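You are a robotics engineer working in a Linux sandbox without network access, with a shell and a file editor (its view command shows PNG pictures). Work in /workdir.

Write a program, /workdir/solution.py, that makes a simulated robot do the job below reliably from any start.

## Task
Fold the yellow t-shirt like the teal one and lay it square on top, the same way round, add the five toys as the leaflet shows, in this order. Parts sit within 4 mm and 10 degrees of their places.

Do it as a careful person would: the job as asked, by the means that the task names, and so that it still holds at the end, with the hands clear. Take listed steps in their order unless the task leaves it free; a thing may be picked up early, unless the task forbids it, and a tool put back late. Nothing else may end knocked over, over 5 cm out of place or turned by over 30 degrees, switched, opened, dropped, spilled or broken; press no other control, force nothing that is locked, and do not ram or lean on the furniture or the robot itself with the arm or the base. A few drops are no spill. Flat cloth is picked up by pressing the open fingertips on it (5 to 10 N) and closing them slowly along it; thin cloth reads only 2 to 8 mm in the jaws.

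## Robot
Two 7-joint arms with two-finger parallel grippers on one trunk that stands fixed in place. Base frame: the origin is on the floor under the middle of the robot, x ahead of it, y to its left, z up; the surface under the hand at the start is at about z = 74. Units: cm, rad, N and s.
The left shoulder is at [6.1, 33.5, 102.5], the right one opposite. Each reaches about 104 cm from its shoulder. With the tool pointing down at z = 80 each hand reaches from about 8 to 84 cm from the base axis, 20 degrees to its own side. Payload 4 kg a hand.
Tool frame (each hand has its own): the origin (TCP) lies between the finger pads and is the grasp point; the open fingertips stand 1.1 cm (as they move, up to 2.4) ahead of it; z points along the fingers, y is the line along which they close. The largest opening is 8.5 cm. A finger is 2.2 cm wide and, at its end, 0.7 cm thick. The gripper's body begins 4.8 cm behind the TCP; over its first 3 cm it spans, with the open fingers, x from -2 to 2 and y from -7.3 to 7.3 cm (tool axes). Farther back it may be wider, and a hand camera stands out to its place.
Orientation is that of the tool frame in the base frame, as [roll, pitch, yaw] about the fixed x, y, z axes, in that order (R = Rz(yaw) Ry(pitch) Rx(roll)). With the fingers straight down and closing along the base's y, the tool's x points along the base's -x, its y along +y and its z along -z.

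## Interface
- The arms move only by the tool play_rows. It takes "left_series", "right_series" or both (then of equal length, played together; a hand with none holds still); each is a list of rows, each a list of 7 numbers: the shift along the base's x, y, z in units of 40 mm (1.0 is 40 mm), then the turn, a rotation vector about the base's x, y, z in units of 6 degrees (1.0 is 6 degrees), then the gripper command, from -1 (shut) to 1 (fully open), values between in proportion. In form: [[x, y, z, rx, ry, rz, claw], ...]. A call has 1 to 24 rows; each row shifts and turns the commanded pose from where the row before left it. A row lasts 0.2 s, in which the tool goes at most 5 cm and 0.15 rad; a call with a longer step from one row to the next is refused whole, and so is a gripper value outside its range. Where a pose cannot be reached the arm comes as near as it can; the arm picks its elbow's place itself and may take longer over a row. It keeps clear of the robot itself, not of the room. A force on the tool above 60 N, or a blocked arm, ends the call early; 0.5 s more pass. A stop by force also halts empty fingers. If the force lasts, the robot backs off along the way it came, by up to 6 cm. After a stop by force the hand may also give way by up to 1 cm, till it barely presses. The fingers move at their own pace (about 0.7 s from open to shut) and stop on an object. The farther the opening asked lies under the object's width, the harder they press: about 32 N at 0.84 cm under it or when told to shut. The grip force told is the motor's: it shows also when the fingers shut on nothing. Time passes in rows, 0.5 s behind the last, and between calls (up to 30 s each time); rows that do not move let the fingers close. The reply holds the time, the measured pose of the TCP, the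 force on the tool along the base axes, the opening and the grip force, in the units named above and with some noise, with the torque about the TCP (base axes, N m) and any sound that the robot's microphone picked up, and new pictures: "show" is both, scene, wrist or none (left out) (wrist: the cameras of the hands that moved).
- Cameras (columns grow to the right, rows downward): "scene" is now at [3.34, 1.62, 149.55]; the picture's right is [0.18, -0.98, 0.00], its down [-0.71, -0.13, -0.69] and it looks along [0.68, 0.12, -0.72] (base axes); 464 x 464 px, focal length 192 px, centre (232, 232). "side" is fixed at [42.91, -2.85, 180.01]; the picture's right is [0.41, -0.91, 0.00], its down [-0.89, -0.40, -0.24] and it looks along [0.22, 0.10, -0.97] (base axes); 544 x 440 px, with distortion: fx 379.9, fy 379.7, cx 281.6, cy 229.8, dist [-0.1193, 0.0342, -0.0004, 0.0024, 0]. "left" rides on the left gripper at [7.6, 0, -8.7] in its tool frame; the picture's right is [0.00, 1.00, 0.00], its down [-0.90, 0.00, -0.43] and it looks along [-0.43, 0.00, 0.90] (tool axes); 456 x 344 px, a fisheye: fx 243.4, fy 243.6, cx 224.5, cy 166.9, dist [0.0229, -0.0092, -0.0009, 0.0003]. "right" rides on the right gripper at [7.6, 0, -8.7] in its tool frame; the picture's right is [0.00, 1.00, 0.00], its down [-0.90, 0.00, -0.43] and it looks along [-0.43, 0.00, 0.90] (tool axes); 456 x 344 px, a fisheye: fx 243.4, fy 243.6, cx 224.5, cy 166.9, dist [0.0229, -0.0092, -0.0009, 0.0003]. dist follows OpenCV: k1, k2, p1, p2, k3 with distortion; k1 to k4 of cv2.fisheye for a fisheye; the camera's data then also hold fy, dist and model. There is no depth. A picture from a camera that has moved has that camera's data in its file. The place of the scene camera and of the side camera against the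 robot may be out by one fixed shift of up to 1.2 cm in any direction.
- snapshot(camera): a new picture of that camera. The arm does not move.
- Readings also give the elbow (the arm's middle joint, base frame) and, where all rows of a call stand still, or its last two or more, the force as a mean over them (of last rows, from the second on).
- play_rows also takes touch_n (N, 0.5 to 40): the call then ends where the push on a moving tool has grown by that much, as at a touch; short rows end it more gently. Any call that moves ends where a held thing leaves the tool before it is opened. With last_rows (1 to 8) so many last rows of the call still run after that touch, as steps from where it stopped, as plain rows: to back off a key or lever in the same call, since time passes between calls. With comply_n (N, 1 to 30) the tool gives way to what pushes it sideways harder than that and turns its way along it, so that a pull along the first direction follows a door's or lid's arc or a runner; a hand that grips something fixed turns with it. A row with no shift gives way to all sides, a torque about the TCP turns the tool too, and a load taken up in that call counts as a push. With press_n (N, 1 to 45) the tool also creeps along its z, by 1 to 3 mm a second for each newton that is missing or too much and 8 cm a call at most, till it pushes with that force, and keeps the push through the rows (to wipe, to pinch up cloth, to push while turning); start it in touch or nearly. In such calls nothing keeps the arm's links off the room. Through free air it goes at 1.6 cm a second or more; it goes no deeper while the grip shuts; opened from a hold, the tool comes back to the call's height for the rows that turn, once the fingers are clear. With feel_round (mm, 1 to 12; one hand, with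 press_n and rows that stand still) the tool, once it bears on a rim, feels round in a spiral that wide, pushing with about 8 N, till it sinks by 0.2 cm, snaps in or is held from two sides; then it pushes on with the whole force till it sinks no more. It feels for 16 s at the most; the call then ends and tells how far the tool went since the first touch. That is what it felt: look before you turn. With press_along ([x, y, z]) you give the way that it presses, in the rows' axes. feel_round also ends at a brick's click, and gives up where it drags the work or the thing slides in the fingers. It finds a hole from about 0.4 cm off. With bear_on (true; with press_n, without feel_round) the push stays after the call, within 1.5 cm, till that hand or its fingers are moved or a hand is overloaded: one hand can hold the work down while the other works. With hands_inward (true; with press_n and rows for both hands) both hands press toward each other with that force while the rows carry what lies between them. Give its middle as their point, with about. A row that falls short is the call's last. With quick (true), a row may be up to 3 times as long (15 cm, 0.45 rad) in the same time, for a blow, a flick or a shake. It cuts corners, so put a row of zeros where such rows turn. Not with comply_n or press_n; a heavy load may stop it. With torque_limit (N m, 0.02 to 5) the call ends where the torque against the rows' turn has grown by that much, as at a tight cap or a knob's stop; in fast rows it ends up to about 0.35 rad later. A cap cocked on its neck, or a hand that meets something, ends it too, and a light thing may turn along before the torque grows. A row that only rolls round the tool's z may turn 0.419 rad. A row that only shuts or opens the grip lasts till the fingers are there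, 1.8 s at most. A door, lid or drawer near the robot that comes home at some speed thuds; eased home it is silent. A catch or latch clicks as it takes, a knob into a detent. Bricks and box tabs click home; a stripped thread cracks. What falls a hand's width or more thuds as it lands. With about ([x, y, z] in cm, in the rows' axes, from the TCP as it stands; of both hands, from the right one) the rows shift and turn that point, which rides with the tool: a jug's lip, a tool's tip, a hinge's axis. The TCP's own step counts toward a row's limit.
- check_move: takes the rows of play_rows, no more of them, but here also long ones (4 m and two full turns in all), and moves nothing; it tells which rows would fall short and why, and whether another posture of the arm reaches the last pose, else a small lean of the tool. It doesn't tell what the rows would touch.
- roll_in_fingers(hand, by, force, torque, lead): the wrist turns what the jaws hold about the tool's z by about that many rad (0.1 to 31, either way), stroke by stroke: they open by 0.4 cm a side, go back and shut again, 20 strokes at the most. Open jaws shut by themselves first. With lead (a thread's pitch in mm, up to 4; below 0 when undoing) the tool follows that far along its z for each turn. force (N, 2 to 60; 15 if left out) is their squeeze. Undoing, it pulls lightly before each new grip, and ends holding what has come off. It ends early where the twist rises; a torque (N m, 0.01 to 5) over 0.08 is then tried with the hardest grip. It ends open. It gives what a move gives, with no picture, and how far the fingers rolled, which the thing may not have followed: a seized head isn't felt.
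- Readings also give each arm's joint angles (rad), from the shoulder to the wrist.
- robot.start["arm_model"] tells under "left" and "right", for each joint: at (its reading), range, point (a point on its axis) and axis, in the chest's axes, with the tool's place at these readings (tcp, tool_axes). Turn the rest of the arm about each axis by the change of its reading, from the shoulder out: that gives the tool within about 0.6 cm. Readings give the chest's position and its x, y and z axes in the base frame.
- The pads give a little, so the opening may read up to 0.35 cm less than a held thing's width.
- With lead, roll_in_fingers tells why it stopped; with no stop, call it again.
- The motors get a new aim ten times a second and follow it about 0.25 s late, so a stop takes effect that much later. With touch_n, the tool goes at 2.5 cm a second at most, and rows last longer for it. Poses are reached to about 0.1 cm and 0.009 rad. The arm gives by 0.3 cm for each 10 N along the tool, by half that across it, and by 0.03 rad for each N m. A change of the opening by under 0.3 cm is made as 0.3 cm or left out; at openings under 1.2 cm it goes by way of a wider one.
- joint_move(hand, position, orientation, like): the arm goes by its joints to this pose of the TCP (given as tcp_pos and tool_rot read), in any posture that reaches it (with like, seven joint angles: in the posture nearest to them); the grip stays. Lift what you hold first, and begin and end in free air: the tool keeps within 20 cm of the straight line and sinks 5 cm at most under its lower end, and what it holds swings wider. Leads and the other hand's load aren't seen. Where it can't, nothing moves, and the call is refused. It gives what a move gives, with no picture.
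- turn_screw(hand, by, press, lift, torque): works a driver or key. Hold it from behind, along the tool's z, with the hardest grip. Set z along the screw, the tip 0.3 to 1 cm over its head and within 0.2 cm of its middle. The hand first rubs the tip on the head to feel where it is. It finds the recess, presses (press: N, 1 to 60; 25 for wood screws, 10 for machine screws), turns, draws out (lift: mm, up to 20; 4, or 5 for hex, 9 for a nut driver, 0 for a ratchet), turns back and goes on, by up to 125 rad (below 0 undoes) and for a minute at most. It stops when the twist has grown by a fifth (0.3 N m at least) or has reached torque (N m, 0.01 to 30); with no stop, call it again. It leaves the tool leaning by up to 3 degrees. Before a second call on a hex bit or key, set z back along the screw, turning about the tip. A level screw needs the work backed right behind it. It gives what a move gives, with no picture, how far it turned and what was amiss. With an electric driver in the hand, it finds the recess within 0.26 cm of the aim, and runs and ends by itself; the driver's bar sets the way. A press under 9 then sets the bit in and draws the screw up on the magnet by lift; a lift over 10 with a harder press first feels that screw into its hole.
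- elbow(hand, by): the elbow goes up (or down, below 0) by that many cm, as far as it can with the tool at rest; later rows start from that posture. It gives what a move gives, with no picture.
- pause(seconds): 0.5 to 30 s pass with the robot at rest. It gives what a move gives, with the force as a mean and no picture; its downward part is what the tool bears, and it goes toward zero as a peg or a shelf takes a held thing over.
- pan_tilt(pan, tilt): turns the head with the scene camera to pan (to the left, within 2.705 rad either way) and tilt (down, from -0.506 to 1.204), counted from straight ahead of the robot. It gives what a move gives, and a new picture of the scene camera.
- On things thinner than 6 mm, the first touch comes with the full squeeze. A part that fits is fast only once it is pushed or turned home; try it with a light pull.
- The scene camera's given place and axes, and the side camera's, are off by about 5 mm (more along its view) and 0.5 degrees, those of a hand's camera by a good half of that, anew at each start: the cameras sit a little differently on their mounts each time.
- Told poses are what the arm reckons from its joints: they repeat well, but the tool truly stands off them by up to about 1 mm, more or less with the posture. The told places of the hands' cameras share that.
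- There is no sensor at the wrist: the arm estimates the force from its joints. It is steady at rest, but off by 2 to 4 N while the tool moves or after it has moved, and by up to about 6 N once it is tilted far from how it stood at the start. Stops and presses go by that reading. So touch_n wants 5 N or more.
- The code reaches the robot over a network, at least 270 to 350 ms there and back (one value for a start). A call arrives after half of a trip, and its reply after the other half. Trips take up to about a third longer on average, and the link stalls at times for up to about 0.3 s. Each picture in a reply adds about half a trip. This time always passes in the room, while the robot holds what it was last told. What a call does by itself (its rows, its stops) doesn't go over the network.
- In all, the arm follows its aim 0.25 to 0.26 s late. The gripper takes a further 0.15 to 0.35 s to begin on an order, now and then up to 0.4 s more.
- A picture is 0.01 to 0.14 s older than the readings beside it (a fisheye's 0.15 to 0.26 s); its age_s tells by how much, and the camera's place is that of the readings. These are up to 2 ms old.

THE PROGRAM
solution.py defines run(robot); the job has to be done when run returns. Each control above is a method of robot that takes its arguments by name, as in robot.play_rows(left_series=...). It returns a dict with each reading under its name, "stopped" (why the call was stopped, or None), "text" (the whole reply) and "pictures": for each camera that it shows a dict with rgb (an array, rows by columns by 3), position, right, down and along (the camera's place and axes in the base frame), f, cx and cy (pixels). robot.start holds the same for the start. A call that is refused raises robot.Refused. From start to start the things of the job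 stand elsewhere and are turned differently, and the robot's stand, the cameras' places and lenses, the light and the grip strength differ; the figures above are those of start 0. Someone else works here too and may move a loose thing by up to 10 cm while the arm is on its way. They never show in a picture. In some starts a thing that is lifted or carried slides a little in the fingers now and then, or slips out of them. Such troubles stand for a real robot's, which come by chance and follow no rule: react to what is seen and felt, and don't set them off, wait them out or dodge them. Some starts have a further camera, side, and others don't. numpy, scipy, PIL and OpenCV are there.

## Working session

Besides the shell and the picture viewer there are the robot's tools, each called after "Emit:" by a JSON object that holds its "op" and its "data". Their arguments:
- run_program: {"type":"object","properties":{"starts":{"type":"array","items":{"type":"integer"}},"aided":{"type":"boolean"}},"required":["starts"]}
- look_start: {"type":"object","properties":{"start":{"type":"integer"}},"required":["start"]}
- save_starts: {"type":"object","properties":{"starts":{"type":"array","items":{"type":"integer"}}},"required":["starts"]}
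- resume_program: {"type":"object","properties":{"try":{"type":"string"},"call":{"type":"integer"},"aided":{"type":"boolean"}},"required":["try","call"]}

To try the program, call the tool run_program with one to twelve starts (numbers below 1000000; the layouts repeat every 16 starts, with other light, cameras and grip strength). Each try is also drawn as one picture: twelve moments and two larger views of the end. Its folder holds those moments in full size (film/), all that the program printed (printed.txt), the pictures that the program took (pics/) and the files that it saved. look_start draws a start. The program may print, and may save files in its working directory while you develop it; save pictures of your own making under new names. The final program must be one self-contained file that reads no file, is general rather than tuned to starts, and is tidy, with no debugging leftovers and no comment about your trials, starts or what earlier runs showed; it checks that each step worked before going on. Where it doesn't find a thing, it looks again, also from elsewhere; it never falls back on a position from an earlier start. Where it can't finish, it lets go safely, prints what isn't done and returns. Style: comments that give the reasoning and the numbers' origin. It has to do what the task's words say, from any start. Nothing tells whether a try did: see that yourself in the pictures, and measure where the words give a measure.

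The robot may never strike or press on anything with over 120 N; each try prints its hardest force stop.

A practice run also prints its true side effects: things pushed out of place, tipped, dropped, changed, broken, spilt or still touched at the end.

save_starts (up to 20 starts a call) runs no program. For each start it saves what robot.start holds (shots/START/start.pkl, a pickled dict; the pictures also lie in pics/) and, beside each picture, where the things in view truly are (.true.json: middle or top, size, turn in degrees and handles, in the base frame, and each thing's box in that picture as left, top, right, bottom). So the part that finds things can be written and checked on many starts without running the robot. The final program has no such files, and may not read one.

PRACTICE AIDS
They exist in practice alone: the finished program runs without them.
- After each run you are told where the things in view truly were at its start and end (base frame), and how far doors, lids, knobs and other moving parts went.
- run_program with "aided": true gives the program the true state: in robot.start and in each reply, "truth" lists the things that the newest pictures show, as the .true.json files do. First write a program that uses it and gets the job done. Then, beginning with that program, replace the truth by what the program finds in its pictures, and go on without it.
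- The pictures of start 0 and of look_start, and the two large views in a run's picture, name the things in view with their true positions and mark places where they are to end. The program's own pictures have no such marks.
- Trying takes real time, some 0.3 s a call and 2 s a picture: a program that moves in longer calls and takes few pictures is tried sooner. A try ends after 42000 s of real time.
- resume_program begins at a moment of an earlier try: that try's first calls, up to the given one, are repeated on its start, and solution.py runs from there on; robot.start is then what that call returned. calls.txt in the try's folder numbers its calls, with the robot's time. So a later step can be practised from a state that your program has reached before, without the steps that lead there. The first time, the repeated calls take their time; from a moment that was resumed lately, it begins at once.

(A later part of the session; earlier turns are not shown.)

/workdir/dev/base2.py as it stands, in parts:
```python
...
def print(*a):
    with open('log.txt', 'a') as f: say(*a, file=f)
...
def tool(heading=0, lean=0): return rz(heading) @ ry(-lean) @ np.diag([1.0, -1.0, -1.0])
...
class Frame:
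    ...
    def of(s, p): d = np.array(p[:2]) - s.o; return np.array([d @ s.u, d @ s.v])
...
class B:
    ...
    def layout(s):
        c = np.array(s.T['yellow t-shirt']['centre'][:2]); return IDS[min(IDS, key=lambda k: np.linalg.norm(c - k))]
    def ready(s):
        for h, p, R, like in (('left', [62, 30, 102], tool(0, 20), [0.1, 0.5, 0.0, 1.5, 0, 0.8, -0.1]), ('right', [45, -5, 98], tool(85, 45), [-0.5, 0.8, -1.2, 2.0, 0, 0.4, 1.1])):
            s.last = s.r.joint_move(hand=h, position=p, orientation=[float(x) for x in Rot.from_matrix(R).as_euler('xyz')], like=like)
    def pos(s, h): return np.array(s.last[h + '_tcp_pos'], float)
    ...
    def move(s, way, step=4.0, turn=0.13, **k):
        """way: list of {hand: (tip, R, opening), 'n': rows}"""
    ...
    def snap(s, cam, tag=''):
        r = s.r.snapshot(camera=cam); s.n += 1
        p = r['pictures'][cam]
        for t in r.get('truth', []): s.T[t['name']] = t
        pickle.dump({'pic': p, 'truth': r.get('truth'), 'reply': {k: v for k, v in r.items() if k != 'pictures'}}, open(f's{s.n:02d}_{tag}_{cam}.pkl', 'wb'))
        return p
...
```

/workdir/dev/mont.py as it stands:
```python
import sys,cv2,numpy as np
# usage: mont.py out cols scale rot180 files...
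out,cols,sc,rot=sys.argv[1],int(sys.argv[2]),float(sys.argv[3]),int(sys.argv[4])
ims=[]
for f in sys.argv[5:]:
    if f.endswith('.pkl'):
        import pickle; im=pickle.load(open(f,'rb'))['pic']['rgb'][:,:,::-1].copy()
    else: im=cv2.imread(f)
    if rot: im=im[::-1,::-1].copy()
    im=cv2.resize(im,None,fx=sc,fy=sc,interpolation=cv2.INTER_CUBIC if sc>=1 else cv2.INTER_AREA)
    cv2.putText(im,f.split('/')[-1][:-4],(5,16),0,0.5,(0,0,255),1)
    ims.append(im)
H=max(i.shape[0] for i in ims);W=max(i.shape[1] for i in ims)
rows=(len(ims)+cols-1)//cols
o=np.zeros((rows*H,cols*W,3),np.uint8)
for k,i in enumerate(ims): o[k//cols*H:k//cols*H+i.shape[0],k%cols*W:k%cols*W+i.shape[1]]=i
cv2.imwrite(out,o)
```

View /workdir/view/a.png

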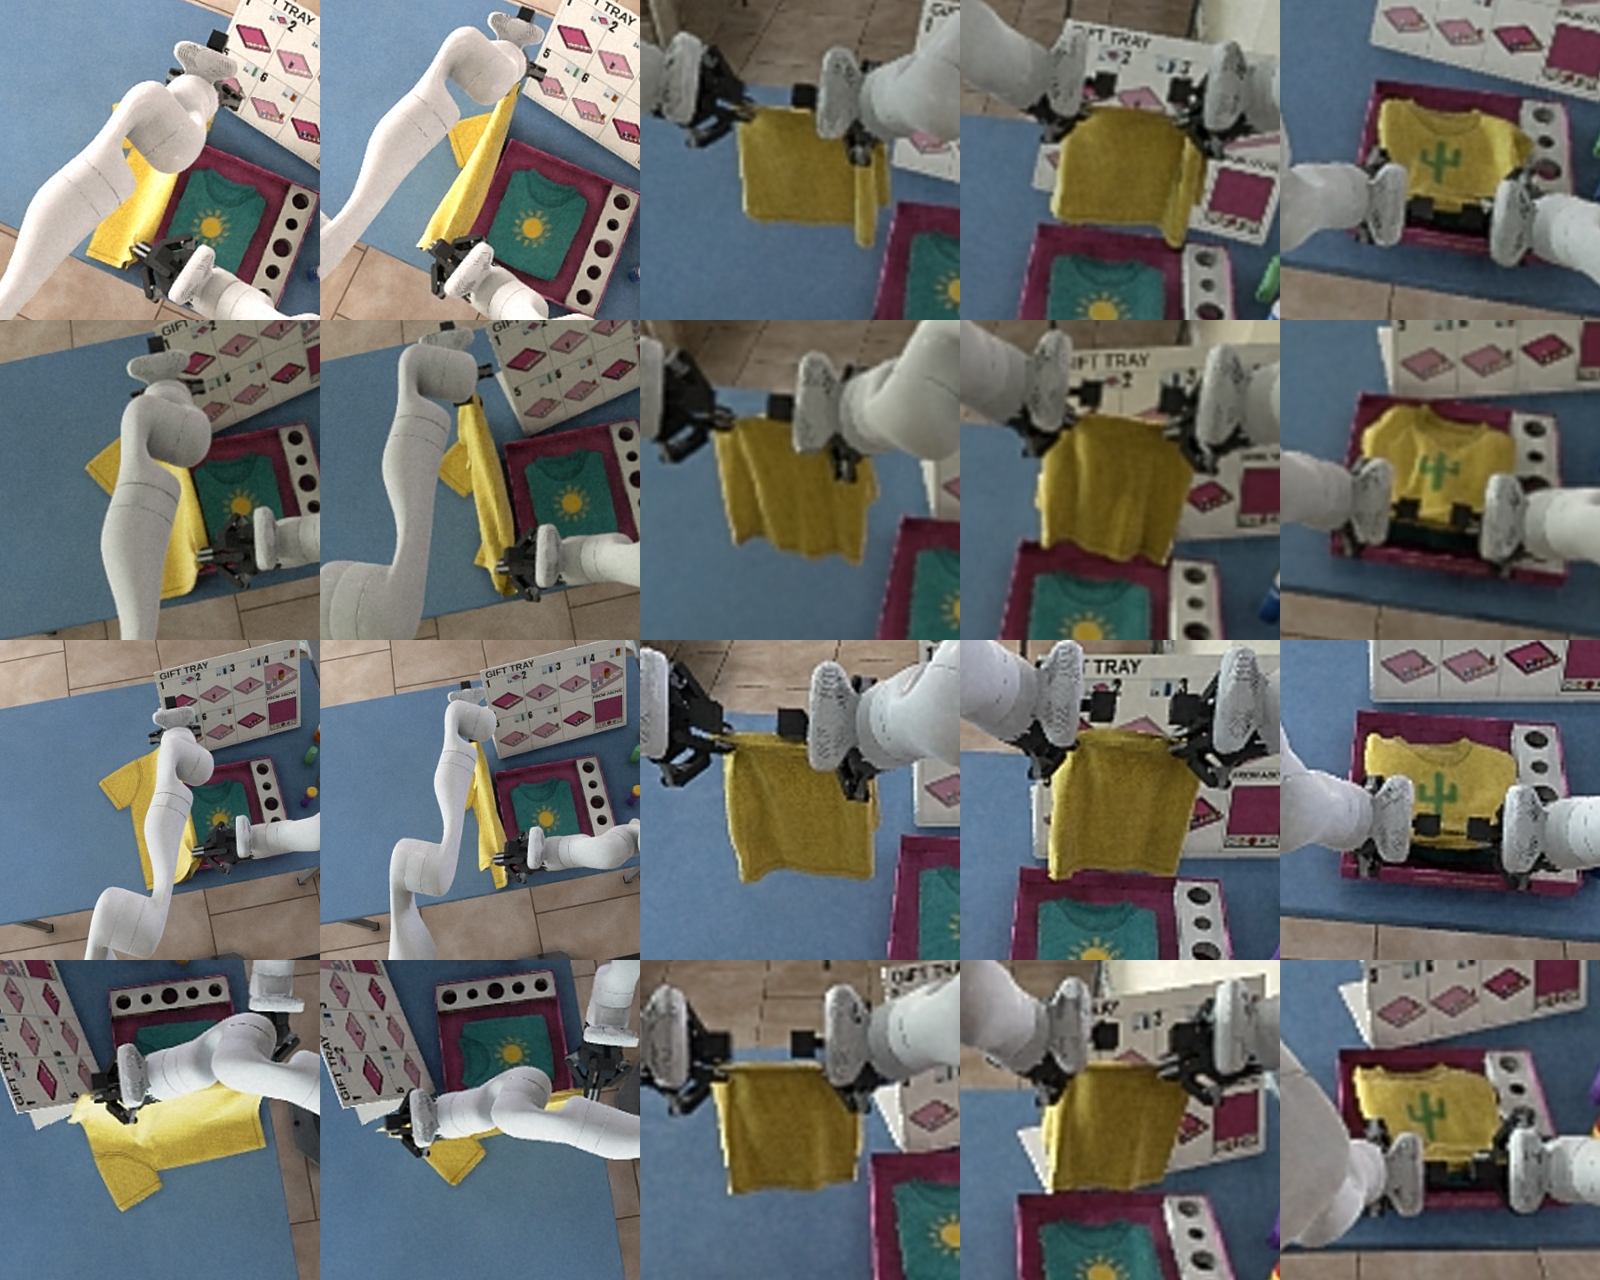

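```bash
cd /workdir
cat > dev/e4.py <<'EOF'
TOYS = [('bubble bottle', 3.2, 9.2), ('kaleidoscope', 2.9, 10.5), ('dough tub', 4.0, 6.6), ('sidewalk chalk', 2.5, 9.0), ('bead tube', 3.5, 7.8)]
def run(robot):
    b = B(robot); tray = np.array(b.T['gift tray']['centre']); k = b.layout(); print('tray', tray, k)
    b.off = {h: np.zeros(3) for h in H}
    b.ready()
    T = Frame(tray, 0); R0 = tool(0, 15)
    show = lambda n, tag: print('  ', tag, n, b.T[n]['centre'], 'tilt', b.T[n]['tilt'], 'yaw', b.T[n]['yaw'], 'tcp', b.pos('right'), b.last['right_opening'], b.last['right_grip_force'], b.last['right_ft_force'])
    b.move([{'right': (T(0, -2, 24), tool(0, 35)), 'left': (T(-2, 32, 20), tool(-70, 55))}]); b.snap('right', 'tray')
    b.move([{'right': (T(-3, -12, 16), tool(0, 30))}]); b.snap('right', 'holesA')
    b.move([{'right': (T(0, -14, 16), tool(70, 30))}]); b.snap('right', 'holesB')
    b.move([{'right': (T(0, -20, 18), tool(-70, 20))}]); b.snap('right', 'holesC')
    b.move([{'right': (T(0, -28, 26), tool(0, 35))}]); b.snap('right', 'toys'); b.snap('left', 'toys')
    for i, (n, d, hgt) in enumerate(TOYS):
        g = max(hgt - 1.5, 6.3)
        def best():
            c = np.array(b.T[n]['centre'][:2]); o = [np.array(b.T[m[0]]['centre'][:2]) - c for m in TOYS[i + 1:]]
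            def clear(hd):
                F = Frame((0, 0), hd); return min([6] + [np.hypot(max(abs(F.of(x)[0]) - 2, 0), max(abs(F.of(x)[1]) - 6, 0)) for x in o]) - abs(hd) / 100
            return c, max(range(-75, 76, 15), key=clear)
        c, hd = best(); R = tool(hd, 15)
        for tries in range(3):
            b.move([{'right': ([*c, 89], R, d + 2.5)}]); b.snap('right', f'hover{i}'); show(n, 'hover')
            c2, hd = best(); R = tool(hd, 15)
            if np.linalg.norm(c2 - c) < 0.3: break
            print('MOVED', n, c, c2); c = c2
        b.move([{'right': ([*c, 74 + g], R)}], step=2); b.snap('right', f'around{i}'); show(n, 'around')
        b.move([{'right': (None, None, d - 0.4), 'n': 1}, {'right': (), 'n': 2}]); show(n, 'grip')
        b.move([{'right': ([*c, 74 + g + 11.5],)}]); b.snap('right', f'lift{i}'); show(n, 'lift')
        off = np.array([[0, 0], [0.1, 0], [0, 0.15], [-0.2, 0], [0, -0.3]][(i + k) % 5]) if k >= 6 else np.zeros(2)
        hole = T(-11.2 + 5.6 * i, -12.3)[:2] + off
        b.move([{'right': ([*hole, 74 + g + 11.5], R0)}, {'right': ([*hole, 74 + g + 4.6],)}]); b.snap('right', f'above{i}'); b.snap('left', f'above{i}'); show(n, f'above off={off}')
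        b.move([{'right': ([*hole, 74 + g + 0.2],)}], step=0.4, touch_n=5); show(n, 'in')
        p = b.pos('right')
        b.move([{'right': (None, None, d + 1.6)}, {'right': ([p[0], p[1], 89],)}]); b.snap('right', f'done{i}'); show(n, 'done')
    print(b.T['gift tray'])
EOF
cat dev/base2.py dev/e4.py > solution.py
```

```text
(no output)
```

Emit:
{"op": "run_program", "data": {"starts": [0,1,3,8,9,13,20,26], "aided": true}}

```text
start 0: the program ran to its end; ended at 133 s after 78 calls; force stops 0; side effects: none; picture: runs/006_start0/film.png
truly, at the start (base frame, cm): yellow t-shirt middle [77.9, 41.2, 74.2], its own corners (two of the hem, then the upper outer ends) [[54.2, 25.4, 74.2], [55.4, 58.7, 74.2], [90.2, 66.0, 74.3], [88.5, 15.6, 74.3]], the middle of its top edge [98.1, 40.5, 74.2], 100% lying open; bubble bottle middle [62.8, -26.8, 78.6], turned 46.0 degrees; kaleidoscope middle [76.6, -32.7, 79.2], turned 96.0 degrees; dough tub middle [51.0, -34.8, 77.3], turned 103.0 degrees; sidewalk chalk middle [72.3, -27.2, 78.5], turned -17.0 degrees; bead tube middle [64.9, -35.9, 77.9], turned -39.0 degrees; folded teal t-shirt middle [64.9, -2.3, 75.4], turned -90.0 degrees; gift tray middle [65.0, -5.5, 75.8], turned -90.0 degrees
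truly, at the end (base frame, cm): yellow t-shirt middle [77.9, 41.2, 74.2], its own corners (two of the hem, then the upper outer ends) [[54.2, 25.4, 74.2], [55.4, 58.7, 74.2], [90.2, 66.0, 74.3], [88.5, 15.6, 74.3]], the middle of its top edge [98.1, 40.5, 74.2], 100% lying open; bubble bottle middle [53.7, -17.8, 79.0], turned 91.0 degrees; kaleidoscope middle [59.4, -17.7, 79.6], turned 141.0 degrees; dough tub middle [65.1, -17.9, 77.7], turned 102.0 degrees; sidewalk chalk middle [70.6, -17.7, 78.9], turned -17.0 degrees; bead tube middle [76.2, -17.8, 78.3], turned -39.0 degrees; gift tray middle [65.0, -5.5, 75.8], turned -90.0 degrees; gift tray leaflet middle [97.6, -9.5, 87.3], turned -102.0 degrees; folded teal t-shirt middle [64.9, -2.3, 75.4], turned -90.0 degrees

start 1: the program ran to its end; ended at 138 s after 79 calls; force stops 0; side effects: none; picture: runs/006_start1/film.png
truly, at the start (base frame, cm): yellow t-shirt middle [68.3, 42.2, 74.2], its own corners (two of the hem, then the upper outer ends) [[48.4, 21.8, 74.2], [42.6, 54.6, 74.2], [75.2, 69.1, 74.3], [84.0, 19.4, 74.3]], the middle of its top edge [88.3, 45.8, 74.2], 100% lying open; bubble bottle middle [49.7, -26.0, 78.6], turned -110.0 degrees; kaleidoscope middle [56.4, -28.3, 79.2], turned 142.0 degrees; dough tub middle [55.9, -39.9, 77.3], turned -31.0 degrees; sidewalk chalk middle [44.0, -27.5, 78.5], turned -125.0 degrees; bead tube middle [39.0, -38.1, 77.9], turned -78.0 degrees; folded teal t-shirt middle [54.9, -2.3, 75.4], turned -90.0 degrees; gift tray middle [55.0, -5.5, 75.8], turned -90.0 degrees
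truly, at the end (base frame, cm): yellow t-shirt middle [68.3, 42.2, 74.2], its own corners (two of the hem, then the upper outer ends) [[48.4, 21.8, 74.2], [42.6, 54.6, 74.2], [75.2, 69.1, 74.3], [84.0, 19.4, 74.3]], the middle of its top edge [88.3, 45.8, 74.2], 100% lying open; bubble bottle middle [43.8, -17.8, 79.0], turned -125.0 degrees; kaleidoscope middle [49.4, -17.7, 79.6], turned 141.0 degrees; dough tub middle [55.0, -17.9, 77.7], turned -27.0 degrees; sidewalk chalk middle [60.5, -17.8, 78.9], turned -135.0 degrees; bead tube middle [60.7, -51.8, 75.8], turned -108.0 degrees; gift tray middle [55.0, -5.5, 75.8], turned -90.0 degrees; gift tray leaflet middle [87.0, -12.2, 87.3], turned -101.0 degrees; folded teal t-shirt middle [54.9, -2.3, 75.4], turned -90.0 degrees

start 3: the program ran to its end; ended at 126 s after 78 calls; force stops 0; side effects: none; picture: runs/006_start3/film.png
truly, at the start (base frame, cm): yellow t-shirt middle [67.3, 39.9, 74.2], its own corners (two of the hem, then the upper outer ends) [[45.5, 21.4, 74.2], [42.9, 54.6, 74.2], [76.8, 65.9, 74.3], [80.7, 15.6, 74.3]], the middle of its top edge [87.5, 41.5, 74.2], 100% lying open; bubble bottle middle [60.3, -37.1, 78.6], turned 83.0 degrees; kaleidoscope middle [53.8, -25.4, 79.2], turned -126.0 degrees; dough tub middle [47.9, -36.4, 77.3], turned -126.0 degrees; sidewalk chalk middle [60.3, -25.9, 78.5], turned -13.0 degrees; bead tube middle [43.6, -27.5, 77.9], turned -107.0 degrees; folded teal t-shirt middle [54.9, -2.3, 75.4], turned -90.0 degrees; smoke stack middle [74.0, -64.5, 75.5], turned -90.0 degrees; gift tray middle [55.0, -5.5, 75.8], turned -90.0 degrees; engine boiler middle [67.0, -71.8, 76.7], turned -84.0 degrees; engine cab middle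 [75.0, -72.5, 76.3], turned -98.0 degrees
truly, at the end (base frame, cm): yellow t-shirt middle [67.3, 39.9, 74.2], its own corners (two of the hem, then the upper outer ends) [[45.5, 21.4, 74.2], [42.9, 54.6, 74.2], [76.8, 65.9, 74.3], [80.7, 15.6, 74.3]], the middle of its top edge [87.5, 41.5, 74.2], 100% lying open; bubble bottle middle [60.5, -37.4, 78.6], turned 87.0 degrees; kaleidoscope middle [49.5, -17.7, 79.6], turned -126.0 degrees; dough tub middle [48.0, -36.1, 77.3], turned -131.0 degrees; sidewalk chalk middle [60.6, -17.8, 78.9], turned -12.0 degrees; bead tube middle [66.3, -17.8, 78.3], turned -107.0 degrees; gift tray middle [55.0, -5.5, 75.8], turned -90.0 degrees; folded teal t-shirt middle [54.9, -2.3, 75.4], turned -90.0 degrees; gift tray leaflet middle [92.8, -10.5, 87.3], turned -88.0 degrees

start 8: the program ran to its end; ended at 132 s after 78 calls; force stops 0; side effects: none; picture: runs/006_start8/film.png
truly, at the start (base frame, cm): yellow t-shirt middle [66.7, 29.1, 74.2], its own corners (two of the hem, then the upper outer ends) [[42.9, 13.4, 74.2], [44.3, 46.7, 74.2], [79.2, 53.8, 74.3], [77.1, 3.4, 74.3]], the middle of its top edge [87.0, 28.3, 74.2], 100% lying open; bubble bottle middle [53.3, -46.8, 78.6], turned 110.0 degrees; kaleidoscope middle [63.5, -40.4, 79.2], turned -35.0 degrees; dough tub middle [65.3, -48.2, 77.3], turned 132.0 degrees; sidewalk chalk middle [65.1, -34.8, 78.5], turned 180.0 degrees; bead tube middle [46.2, -48.8, 77.9], turned 55.0 degrees; folded teal t-shirt middle [59.9, -12.3, 75.4], turned -90.0 degrees; gift tray middle [60.0, -15.5, 75.8], turned -90.0 degrees; smoke stack middle [79.0, -74.5, 75.5], turned -90.0 degrees; engine boiler middle [72.0, -81.8, 76.7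], turned -84.0 degrees
truly, at the end (base frame, cm): yellow t-shirt middle [66.7, 29.1, 74.2], its own corners (two of the hem, then the upper outer ends) [[42.9, 13.4, 74.2], [44.3, 46.7, 74.2], [79.2, 53.8, 74.3], [77.1, 3.4, 74.3]], the middle of its top edge [87.0, 28.3, 74.2], 100% lying open; bubble bottle middle [48.6, -27.9, 79.0], turned 95.0 degrees; kaleidoscope middle [50.3, -47.9, 75.5], turned -125.0 degrees; dough tub middle [60.0, -27.8, 77.7], turned 136.0 degrees; sidewalk chalk middle [65.6, -27.8, 78.9], turned 177.0 degrees; bead tube middle [71.2, -27.7, 78.3], turned 49.0 degrees; gift tray middle [60.0, -15.5, 75.8], turned -90.0 degrees; gift tray leaflet middle [93.2, -23.7, 87.3], turned -86.0 degrees; folded teal t-shirt middle [59.8, -12.3, 75.4], turned -90.0 degrees

start 9: the program ran to its end; ended at 129 s after 78 calls; force stops 0; side effects: none; picture: runs/006_start9/film.png
truly, at the start (base frame, cm): yellow t-shirt middle [73.8, 36.0, 74.2], its own corners (two of the hem, then the upper outer ends) [[50.2, 20.0, 74.2], [51.1, 53.3, 74.2], [86.0, 60.9, 74.3], [84.5, 10.5, 74.3]], the middle of its top edge [94.1, 35.4, 74.2], 100% lying open; bubble bottle middle [50.0, -30.4, 78.6], turned 4.0 degrees; kaleidoscope middle [59.1, -33.3, 79.2], turned 80.0 degrees; dough tub middle [64.9, -41.5, 77.3], turned -106.0 degrees; sidewalk chalk middle [72.1, -37.7, 78.5], turned -121.0 degrees; bead tube middle [79.3, -43.6, 77.9], turned -14.0 degrees; folded teal t-shirt middle [59.9, -7.3, 75.4], turned -90.0 degrees; gift tray middle [60.0, -10.5, 75.8], turned -90.0 degrees
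truly, at the end (base frame, cm): yellow t-shirt middle [73.8, 36.0, 74.2], its own corners (two of the hem, then the upper outer ends) [[50.2, 20.0, 74.2], [51.1, 53.3, 74.2], [86.0, 60.9, 74.3], [84.5, 10.5, 74.3]], the middle of its top edge [94.1, 35.4, 74.2], 100% lying open; bubble bottle middle [48.7, -23.0, 79.0], turned 4.0 degrees; kaleidoscope middle [54.4, -22.7, 79.6], turned 109.0 degrees; dough tub middle [60.0, -22.7, 77.7], turned -120.0 degrees; sidewalk chalk middle [65.5, -22.7, 78.9], turned -106.0 degrees; bead tube middle [71.0, -22.7, 78.3], turned -13.0 degrees; gift tray middle [59.9, -10.5, 75.8], turned -90.0 degrees; gift tray leaflet middle [91.7, -16.9, 87.3], turned -84.0 degrees; folded teal t-shirt middle [59.8, -7.3, 75.4], turned -90.0 degrees

start 13: the program ran to its end; ended at 135 s after 78 calls; force stops 0; side effects: none; picture: runs/006_start13/film.png
truly, at the start (base frame, cm): yellow t-shirt middle [59.9, 46.6, 74.2], its own corners (two of the hem, then the upper outer ends) [[37.0, 29.6, 74.2], [36.5, 62.9, 74.2], [71.0, 72.0, 74.3], [71.7, 21.6, 74.3]], the middle of its top edge [80.2, 46.9, 74.2], 100% lying open; bubble bottle middle [72.1, -35.1, 78.6], turned -16.0 degrees; kaleidoscope middle [52.8, -26.3, 79.2], turned -175.0 degrees; dough tub middle [38.7, -28.2, 77.3], turned -15.0 degrees; sidewalk chalk middle [35.4, -34.0, 78.5], turned 68.0 degrees; bead tube middle [59.8, -30.8, 77.9], turned 9.0 degrees; folded teal t-shirt middle [49.9, 2.7, 75.4], turned -90.0 degrees; gift tray middle [50.0, -0.5, 75.8], turned -90.0 degrees; gift tray leaflet middle [82.0, -7.7, 87.3], turned -108.0 degrees
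truly, at the end (base frame, cm): yellow t-shirt middle [59.9, 46.6, 74.2], its own corners (two of the hem, then the upper outer ends) [[37.0, 29.6, 74.2], [36.5, 62.9, 74.2], [71.0, 72.0, 74.3], [71.7, 21.6, 74.3]], the middle of its top edge [80.2, 46.9, 74.2], 100% lying open; bubble bottle middle [38.6, -12.7, 79.0], turned -15.0 degrees; kaleidoscope middle [44.4, -12.7, 79.6], turned -155.0 degrees; dough tub middle [50.0, -12.8, 77.7], turned -75.0 degrees; sidewalk chalk middle [55.5, -12.8, 78.9], turned 68.0 degrees; bead tube middle [61.3, -12.7, 78.3], turned 9.0 degrees; gift tray middle [50.0, -0.5, 75.8], turned -90.0 degrees; gift tray leaflet middle [82.0, -7.7, 87.3], turned -108.0 degrees; folded teal t-shirt middle [49.8, 2.7, 75.4], turned -90.0 degrees

start 20: the program ran to its end; ended at 143 s after 78 calls; force stops 0; side effects: none; picture: runs/006_start20/film.png
truly, at the start (base frame, cm): yellow t-shirt middle [65.6, 42.5, 74.2], its own corners (two of the hem, then the upper outer ends) [[42.8, 25.4, 74.2], [42.1, 58.6, 74.2], [76.5, 68.0, 74.3], [77.7, 17.6, 74.3]], the middle of its top edge [85.9, 43.0, 74.2], 100% lying open; bubble bottle middle [55.7, -39.6, 78.6], turned -25.0 degrees; kaleidoscope middle [64.1, -25.6, 79.2], turned 54.0 degrees; dough tub middle [46.0, -35.2, 77.3], turned 38.0 degrees; sidewalk chalk middle [70.8, -31.2, 78.5], turned 23.0 degrees; bead tube middle [55.1, -27.9, 77.9], turned 155.0 degrees; folded teal t-shirt middle [54.9, -2.3, 75.4], turned -90.0 degrees; gift tray middle [55.0, -5.5, 75.8], turned -90.0 degrees
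truly, at the end (base frame, cm): yellow t-shirt middle [65.6, 42.5, 74.2], its own corners (two of the hem, then the upper outer ends) [[42.8, 25.4, 74.2], [42.1, 58.6, 74.2], [76.5, 68.0, 74.3], [77.7, 17.6, 74.3]], the middle of its top edge [85.9, 43.0, 74.2], 100% lying open; bubble bottle middle [43.9, -17.8, 79.0], turned -25.0 degrees; kaleidoscope middle [49.6, -17.8, 79.6], turned 69.0 degrees; dough tub middle [55.1, -17.8, 77.7], turned 38.0 degrees; sidewalk chalk middle [60.6, -17.8, 78.9], turned 23.0 degrees; bead tube middle [66.1, -17.8, 78.3], turned 155.0 degrees; gift tray middle [55.0, -5.5, 75.8], turned -90.0 degrees; folded teal t-shirt middle [54.9, -2.3, 75.4], turned -90.0 degrees; gift tray leaflet middle [90.3, -8.2, 87.3], turned -85.0 degrees

start 26: the program ran to its end; ended at 129 s after 78 calls; force stops 0; side effects: gift beads is still touched; picture: runs/006_start26/film.png
truly, at the start (base frame, cm): yellow t-shirt middle [65.6, 34.9, 74.2], its own corners (two of the hem, then the upper outer ends) [[44.0, 16.2, 74.2], [41.1, 49.4, 74.2], [74.8, 61.0, 74.3], [79.2, 10.7, 74.3]], the middle of its top edge [85.8, 36.6, 74.2], 100% lying open; bubble bottle middle [43.9, -43.9, 78.6], turned 7.0 degrees; kaleidoscope middle [59.9, -39.1, 79.2], turned -76.0 degrees; dough tub middle [69.2, -39.3, 77.3], turned -31.0 degrees; sidewalk chalk middle [49.1, -33.2, 78.5], turned -129.0 degrees; bead tube middle [55.1, -31.6, 77.9], turned -43.0 degrees; gift tray middle [55.0, -10.5, 75.8], turned -90.0 degrees; folded teal t-shirt middle [54.9, -7.3, 75.4], turned -90.0 degrees
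truly, at the end (base frame, cm): yellow t-shirt middle [65.6, 34.9, 74.2], its own corners (two of the hem, then the upper outer ends) [[44.0, 16.2, 74.2], [41.1, 49.4, 74.2], [74.8, 61.0, 74.3], [79.2, 10.7, 74.3]], the middle of its top edge [85.8, 36.6, 74.2], 100% lying open; bubble bottle middle [43.7, -22.7, 79.0], turned -8.0 degrees; kaleidoscope middle [49.6, -22.7, 79.6], turned -45.0 degrees; dough tub middle [55.2, -22.7, 77.7], turned -29.0 degrees; sidewalk chalk middle [64.1, -22.9, 78.2], turned -89.0 degrees; bead tube middle [66.2, -25.0, 82.8], turned -40.0 degrees; gift tray middle [55.0, -10.5, 75.8], turned -90.0 degrees; folded teal t-shirt middle [54.9, -7.3, 75.4], turned -90.0 degrees; gift tray leaflet middle [91.8, -18.4, 87.3], turned -95.0 degrees
```

```bash
cd /workdir
grep -c MOVED runs/006_*/log.txt; for a in "1 bead" "3 bubble" "3 dough" "8 kaleid" "26 chalk"; do set -- $a; echo "== $1"; grep -E "$2|stopped" runs/006_start$1/log.txt | cut -c1-190 | sed 's/\[-\?[0-9.]*, -\?[0-9.]*, -\?[0-9.]*\]$//' ; done; echo; grep -h -E "^   (lift|above)" runs/006_*/log.txt | grep -oE "tilt [0-9.]+" | sort | uniq -c
```

```text
runs/006_start0/log.txt:0
runs/006_start1/log.txt:0
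runs/006_start13/log.txt:0
runs/006_start20/log.txt:0
runs/006_start26/log.txt:0
runs/006_start3/log.txt:0
runs/006_start8/log.txt:0
runs/006_start9/log.txt:0
== 1
  !! stopped stopped in row 11 (right hand): the force on the tool changed by as much as was asked; the commanded pose now lies on the row's line, as far along as the tool got
  !! stopped stopped in row 12 (right hand): the force on the tool changed by as much as was asked; the commanded pose now lies on the row's line, as far along as the tool got
  !! stopped stopped in row 11 (right hand): the force on the tool changed by as much as was asked; the commanded pose now lies on the row's line, as far along as the tool got
   hover bead tube [39.0, -38.1, 77.9] tilt 0 yaw -78.0 tcp [ 38.96 -38.07  89.07] 6.09 0.1 
   around bead tube [39.0, -38.1, 77.9] tilt 0 yaw -78.0 tcp [ 39.07 -38.18  80.29] 6.09 0.1 
   grip bead tube [39.0, -38.1, 77.9] tilt 0 yaw -78.0 tcp [ 39.08 -38.19  80.34] 3.49 18.6 
   lift bead tube [38.9, -38.0, 89.4] tilt 0 yaw -79.0 tcp [ 38.93 -38.01  91.79] 3.49 18.5 
  !! stopped stopped in row 9 (right hand): the held thing left the tool; the commanded pose is now the measured one
  !! short right 7.0 0.2 [ 66.2 -17.8  84.9] ["right joints allow a turn about the tool's z of: [3.491, -4.014]", 'heard: thud', 'stopped in row 9 (right hand): the held thing left the tool;
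   above off=[0. 0.] bead tube [64.2, -41.4, 75.8] tilt 90 yaw -108.0 tcp [ 64.85 -18.75  91.71] 3.13 0.0 
   in bead tube [64.2, -41.4, 75.8] tilt 90 yaw -108.0 tcp [ 66.31 -17.84  80.41] 3.13 0.1 
   done bead tube [60.7, -51.8, 75.8] tilt 90 yaw -108.0 tcp [ 66.3  -17.92  88.97] 5.12 0.1 
== 3
   hover bubble bottle [60.3, -37.1, 78.6] tilt 0 yaw 83.0 tcp [ 60.28 -37.02  88.92] 5.66 0.1 
   around bubble bottle [60.3, -37.1, 78.6] tilt 0 yaw 83.0 tcp [ 60.34 -37.13  81.71] 5.66 0.0 
   grip bubble bottle [60.3, -37.1, 78.6] tilt 0 yaw 83.0 tcp [ 60.33 -37.12  81.73] 3.12 12.8 
  !! stopped stopped in row 3 (right hand): the held thing left the tool; the commanded pose is now the measured one
   lift bubble bottle [60.3, -37.4, 78.6] tilt 2 yaw 87.0 tcp [ 60.29 -37.06  93.26] 2.81 0.2 
   above off=[0. 0.] bubble bottle [60.5, -37.4, 78.6] tilt 0 yaw 87.0 tcp [ 43.74 -17.82  86.32] 2.85 0.2 
   in bubble bottle [60.5, -37.4, 78.6] tilt 0 yaw 87.0 tcp [ 43.83 -17.84  81.85] 2.85 0.0 
   done bubble bottle [60.5, -37.4, 78.6] tilt 0 yaw 87.0 tcp [ 43.85 -17.85  89.05] 4.84 0.2 
  !! stopped stopped in row 12 (right hand): the force on the tool changed by as much as was asked; the commanded pose now lies on the row's line, as far along as the tool got
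  !! stopped stopped in row 3 (right hand): the held thing left the tool; the commanded pose is now the measured one
  !! stopped stopped in row 12 (right hand): the force on the tool changed by as much as was asked; the commanded pose now lies on the row's line, as far along as the tool got
== 3
  !! stopped stopped in row 3 (right hand): the held thing left the tool; the commanded pose is now the measured one
  !! stopped stopped in row 12 (right hand): the force on the tool changed by as much as was asked; the commanded pose now lies on the row's line, as far along as the tool got
   hover dough tub [47.9, -36.4, 77.3] tilt 0 yaw -126.0 tcp [ 48.   -36.38  88.91] 6.51 0.0 
   around dough tub [47.9, -36.4, 77.3] tilt 0 yaw -126.0 tcp [ 47.89 -36.45  80.32] 6.51 0.1 
   grip dough tub [47.9, -36.4, 77.3] tilt 0 yaw -126.0 tcp [ 47.88 -36.43  80.37] 3.98 16.9 
  !! stopped stopped in row 3 (right hand): the held thing left the tool; the commanded pose is now the measured one
   lift dough tub [48.0, -36.1, 77.3] tilt 0 yaw -131.0 tcp [ 47.87 -36.32  91.74] 3.59 0.0 
   above off=[0. 0.] dough tub [48.0, -36.1, 77.3] tilt 0 yaw -131.0 tcp [ 55.09 -17.74  84.89] 3.59 0.1 
   in dough tub [48.0, -36.1, 77.3] tilt 0 yaw -131.0 tcp [ 54.9  -17.96  80.47] 3.59 0.1 
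   done dough tub [48.0, -36.1, 77.3] tilt 0 yaw -131.0 tcp [ 54.95 -17.95  89.05] 5.62 0.1 
  !! stopped stopped in row 12 (right hand): the force on the tool changed by as much as was asked; the commanded pose now lies on the row's line, as far along as the tool got
== 8
  !! stopped stopped in row 12 (right hand): the force on the tool changed by as much as was asked; the commanded pose now lies on the row's line, as far along as the tool got
   hover kaleidoscope [63.5, -40.4, 79.2] tilt 0 yaw -35.0 tcp [ 63.53 -40.42  88.84] 5.37 0.1 
   around kaleidoscope [63.5, -40.4, 79.2] tilt 0 yaw -35.0 tcp [ 63.6  -40.36  83.  ] 5.37 0.1 
   grip kaleidoscope [63.5, -40.4, 79.2] tilt 0 yaw -35.0 tcp [ 63.6  -40.38  83.07] 2.87 19.7 
   lift kaleidoscope [63.5, -40.4, 90.7] tilt 0 yaw -35.0 tcp [ 63.47 -40.35  94.55] 2.87 19.3 
   above off=[ 0.  -0.3] kaleidoscope [54.3, -28.1, 83.8] tilt 0 yaw -110.0 tcp [ 54.38 -28.09  87.57] 2.87 19.9 
  !! stopped stopped in row 6 (right hand): the force on the tool changed by as much as was asked; the commanded pose now lies on the row's line, as far along as the tool got
   in kaleidoscope [54.3, -28.1, 83.8] tilt 0 yaw -110.0 tcp [ 54.47 -28.2   86.05] 2.87 19.6 
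   done kaleidoscope [54.3, -27.7, 82.1] tilt 4 yaw -110.0 tcp [ 54.48 -28.16  89.01] 4.47 0.1 
  !! stopped stopped in row 6 (right hand): the force on the tool changed by as much as was asked; the commanded pose now lies on the row's line, as far along as the tool got
  !! stopped stopped in row 12 (right hand): the force on the tool changed by as much as was asked; the commanded pose now lies on the row's line, as far along as the tool got
== 26
  !! stopped stopped in row 12 (right hand): the force on the tool changed by as much as was asked; the commanded pose now lies on the row's line, as far along as the tool got
  !! stopped stopped in row 11 (right hand): the force on the tool changed by as much as was asked; the commanded pose now lies on the row's line, as far along as the tool got
  !! stopped stopped in row 11 (right hand): the force on the tool changed by as much as was asked; the commanded pose now lies on the row's line, as far along as the tool got
   hover sidewalk chalk [49.1, -33.2, 78.5] tilt 0 yaw -129.0 tcp [ 49.15 -33.15  88.93] 4.93 0.0 
   around sidewalk chalk [49.1, -33.2, 78.5] tilt 0 yaw -129.0 tcp [ 49.11 -33.21  81.45] 4.93 0.1 
   grip sidewalk chalk [49.1, -33.2, 78.5] tilt 0 yaw -129.0 tcp [ 49.12 -33.2   81.48] 2.34 18.4 
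   lift sidewalk chalk [49.1, -33.1, 89.9] tilt 0 yaw -129.0 tcp [ 49.13 -33.2   92.9 ] 2.34 18.3 
   above off=[-0.2  0. ] sidewalk chalk [60.3, -22.7, 83.2] tilt 1 yaw -144.0 tcp [ 60.42 -22.81  86.17] 2.34 18.2 
  !! stopped stopped in row 7 (right hand): the force on the tool changed by as much as was asked; the commanded pose now lies on the row's line, as far along as the tool got
   in sidewalk chalk [60.3, -22.7, 83.2] tilt 1 yaw -144.0 tcp [ 60.44 -22.84  84.43] 2.34 18.3 
   done sidewalk chalk [64.1, -23.0, 78.2] tilt 90 yaw -89.0 tcp [ 60.37 -22.81  88.96] 4.09 0.1 
  !! stopped stopped in row 3 (right hand): the force on the tool changed by as much as was asked; the commanded pose now lies on the row's line, as far along as the tool got

     58 tilt 0
     20 tilt 1
      1 tilt 2
      1 tilt 90
```

```bash
cd /workdir
d=runs/006_start8; python3 dev/mont.py view/a.png 4 0.9 0 $d/s0[1-8]*.pkl $d/s09* $d/s1[01]*.pkl $d/s2[2-3]*above*.pkl $d/s3[1-6]*{hover,above,done}4_right.pkl 2>&1 | tail -1; ls $d | head -50 | tr '\n' ' '
```

```text
calls.txt film film.png log.txt pics printed.txt s01_tray_right.pkl s02_holesA_right.pkl s03_holesB_right.pkl s04_holesC_right.pkl s05_toys_right.pkl s06_toys_left.pkl s07_hover0_right.pkl s08_around0_right.pkl s09_lift0_right.pkl s10_above0_right.pkl s11_above0_left.pkl s12_done0_right.pkl s13_hover1_right.pkl s14_around1_right.pkl s15_lift1_right.pkl s16_above1_right.pkl s17_above1_left.pkl s18_done1_right.pkl s19_hover2_right.pkl s20_around2_right.pkl s21_lift2_right.pkl s22_above2_right.pkl s23_above2_left.pkl s24_done2_right.pkl s25_hover3_right.pkl s26_around3_right.pkl s27_lift3_right.pkl s28_above3_right.pkl s29_above3_left.pkl s30_done3_right.pkl s31_hover4_right.pkl s32_around4_right.pkl s33_lift4_right.pkl s34_above4_right.pkl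 s35_above4_left.pkl s36_done4_right.pkl solution.py 
```

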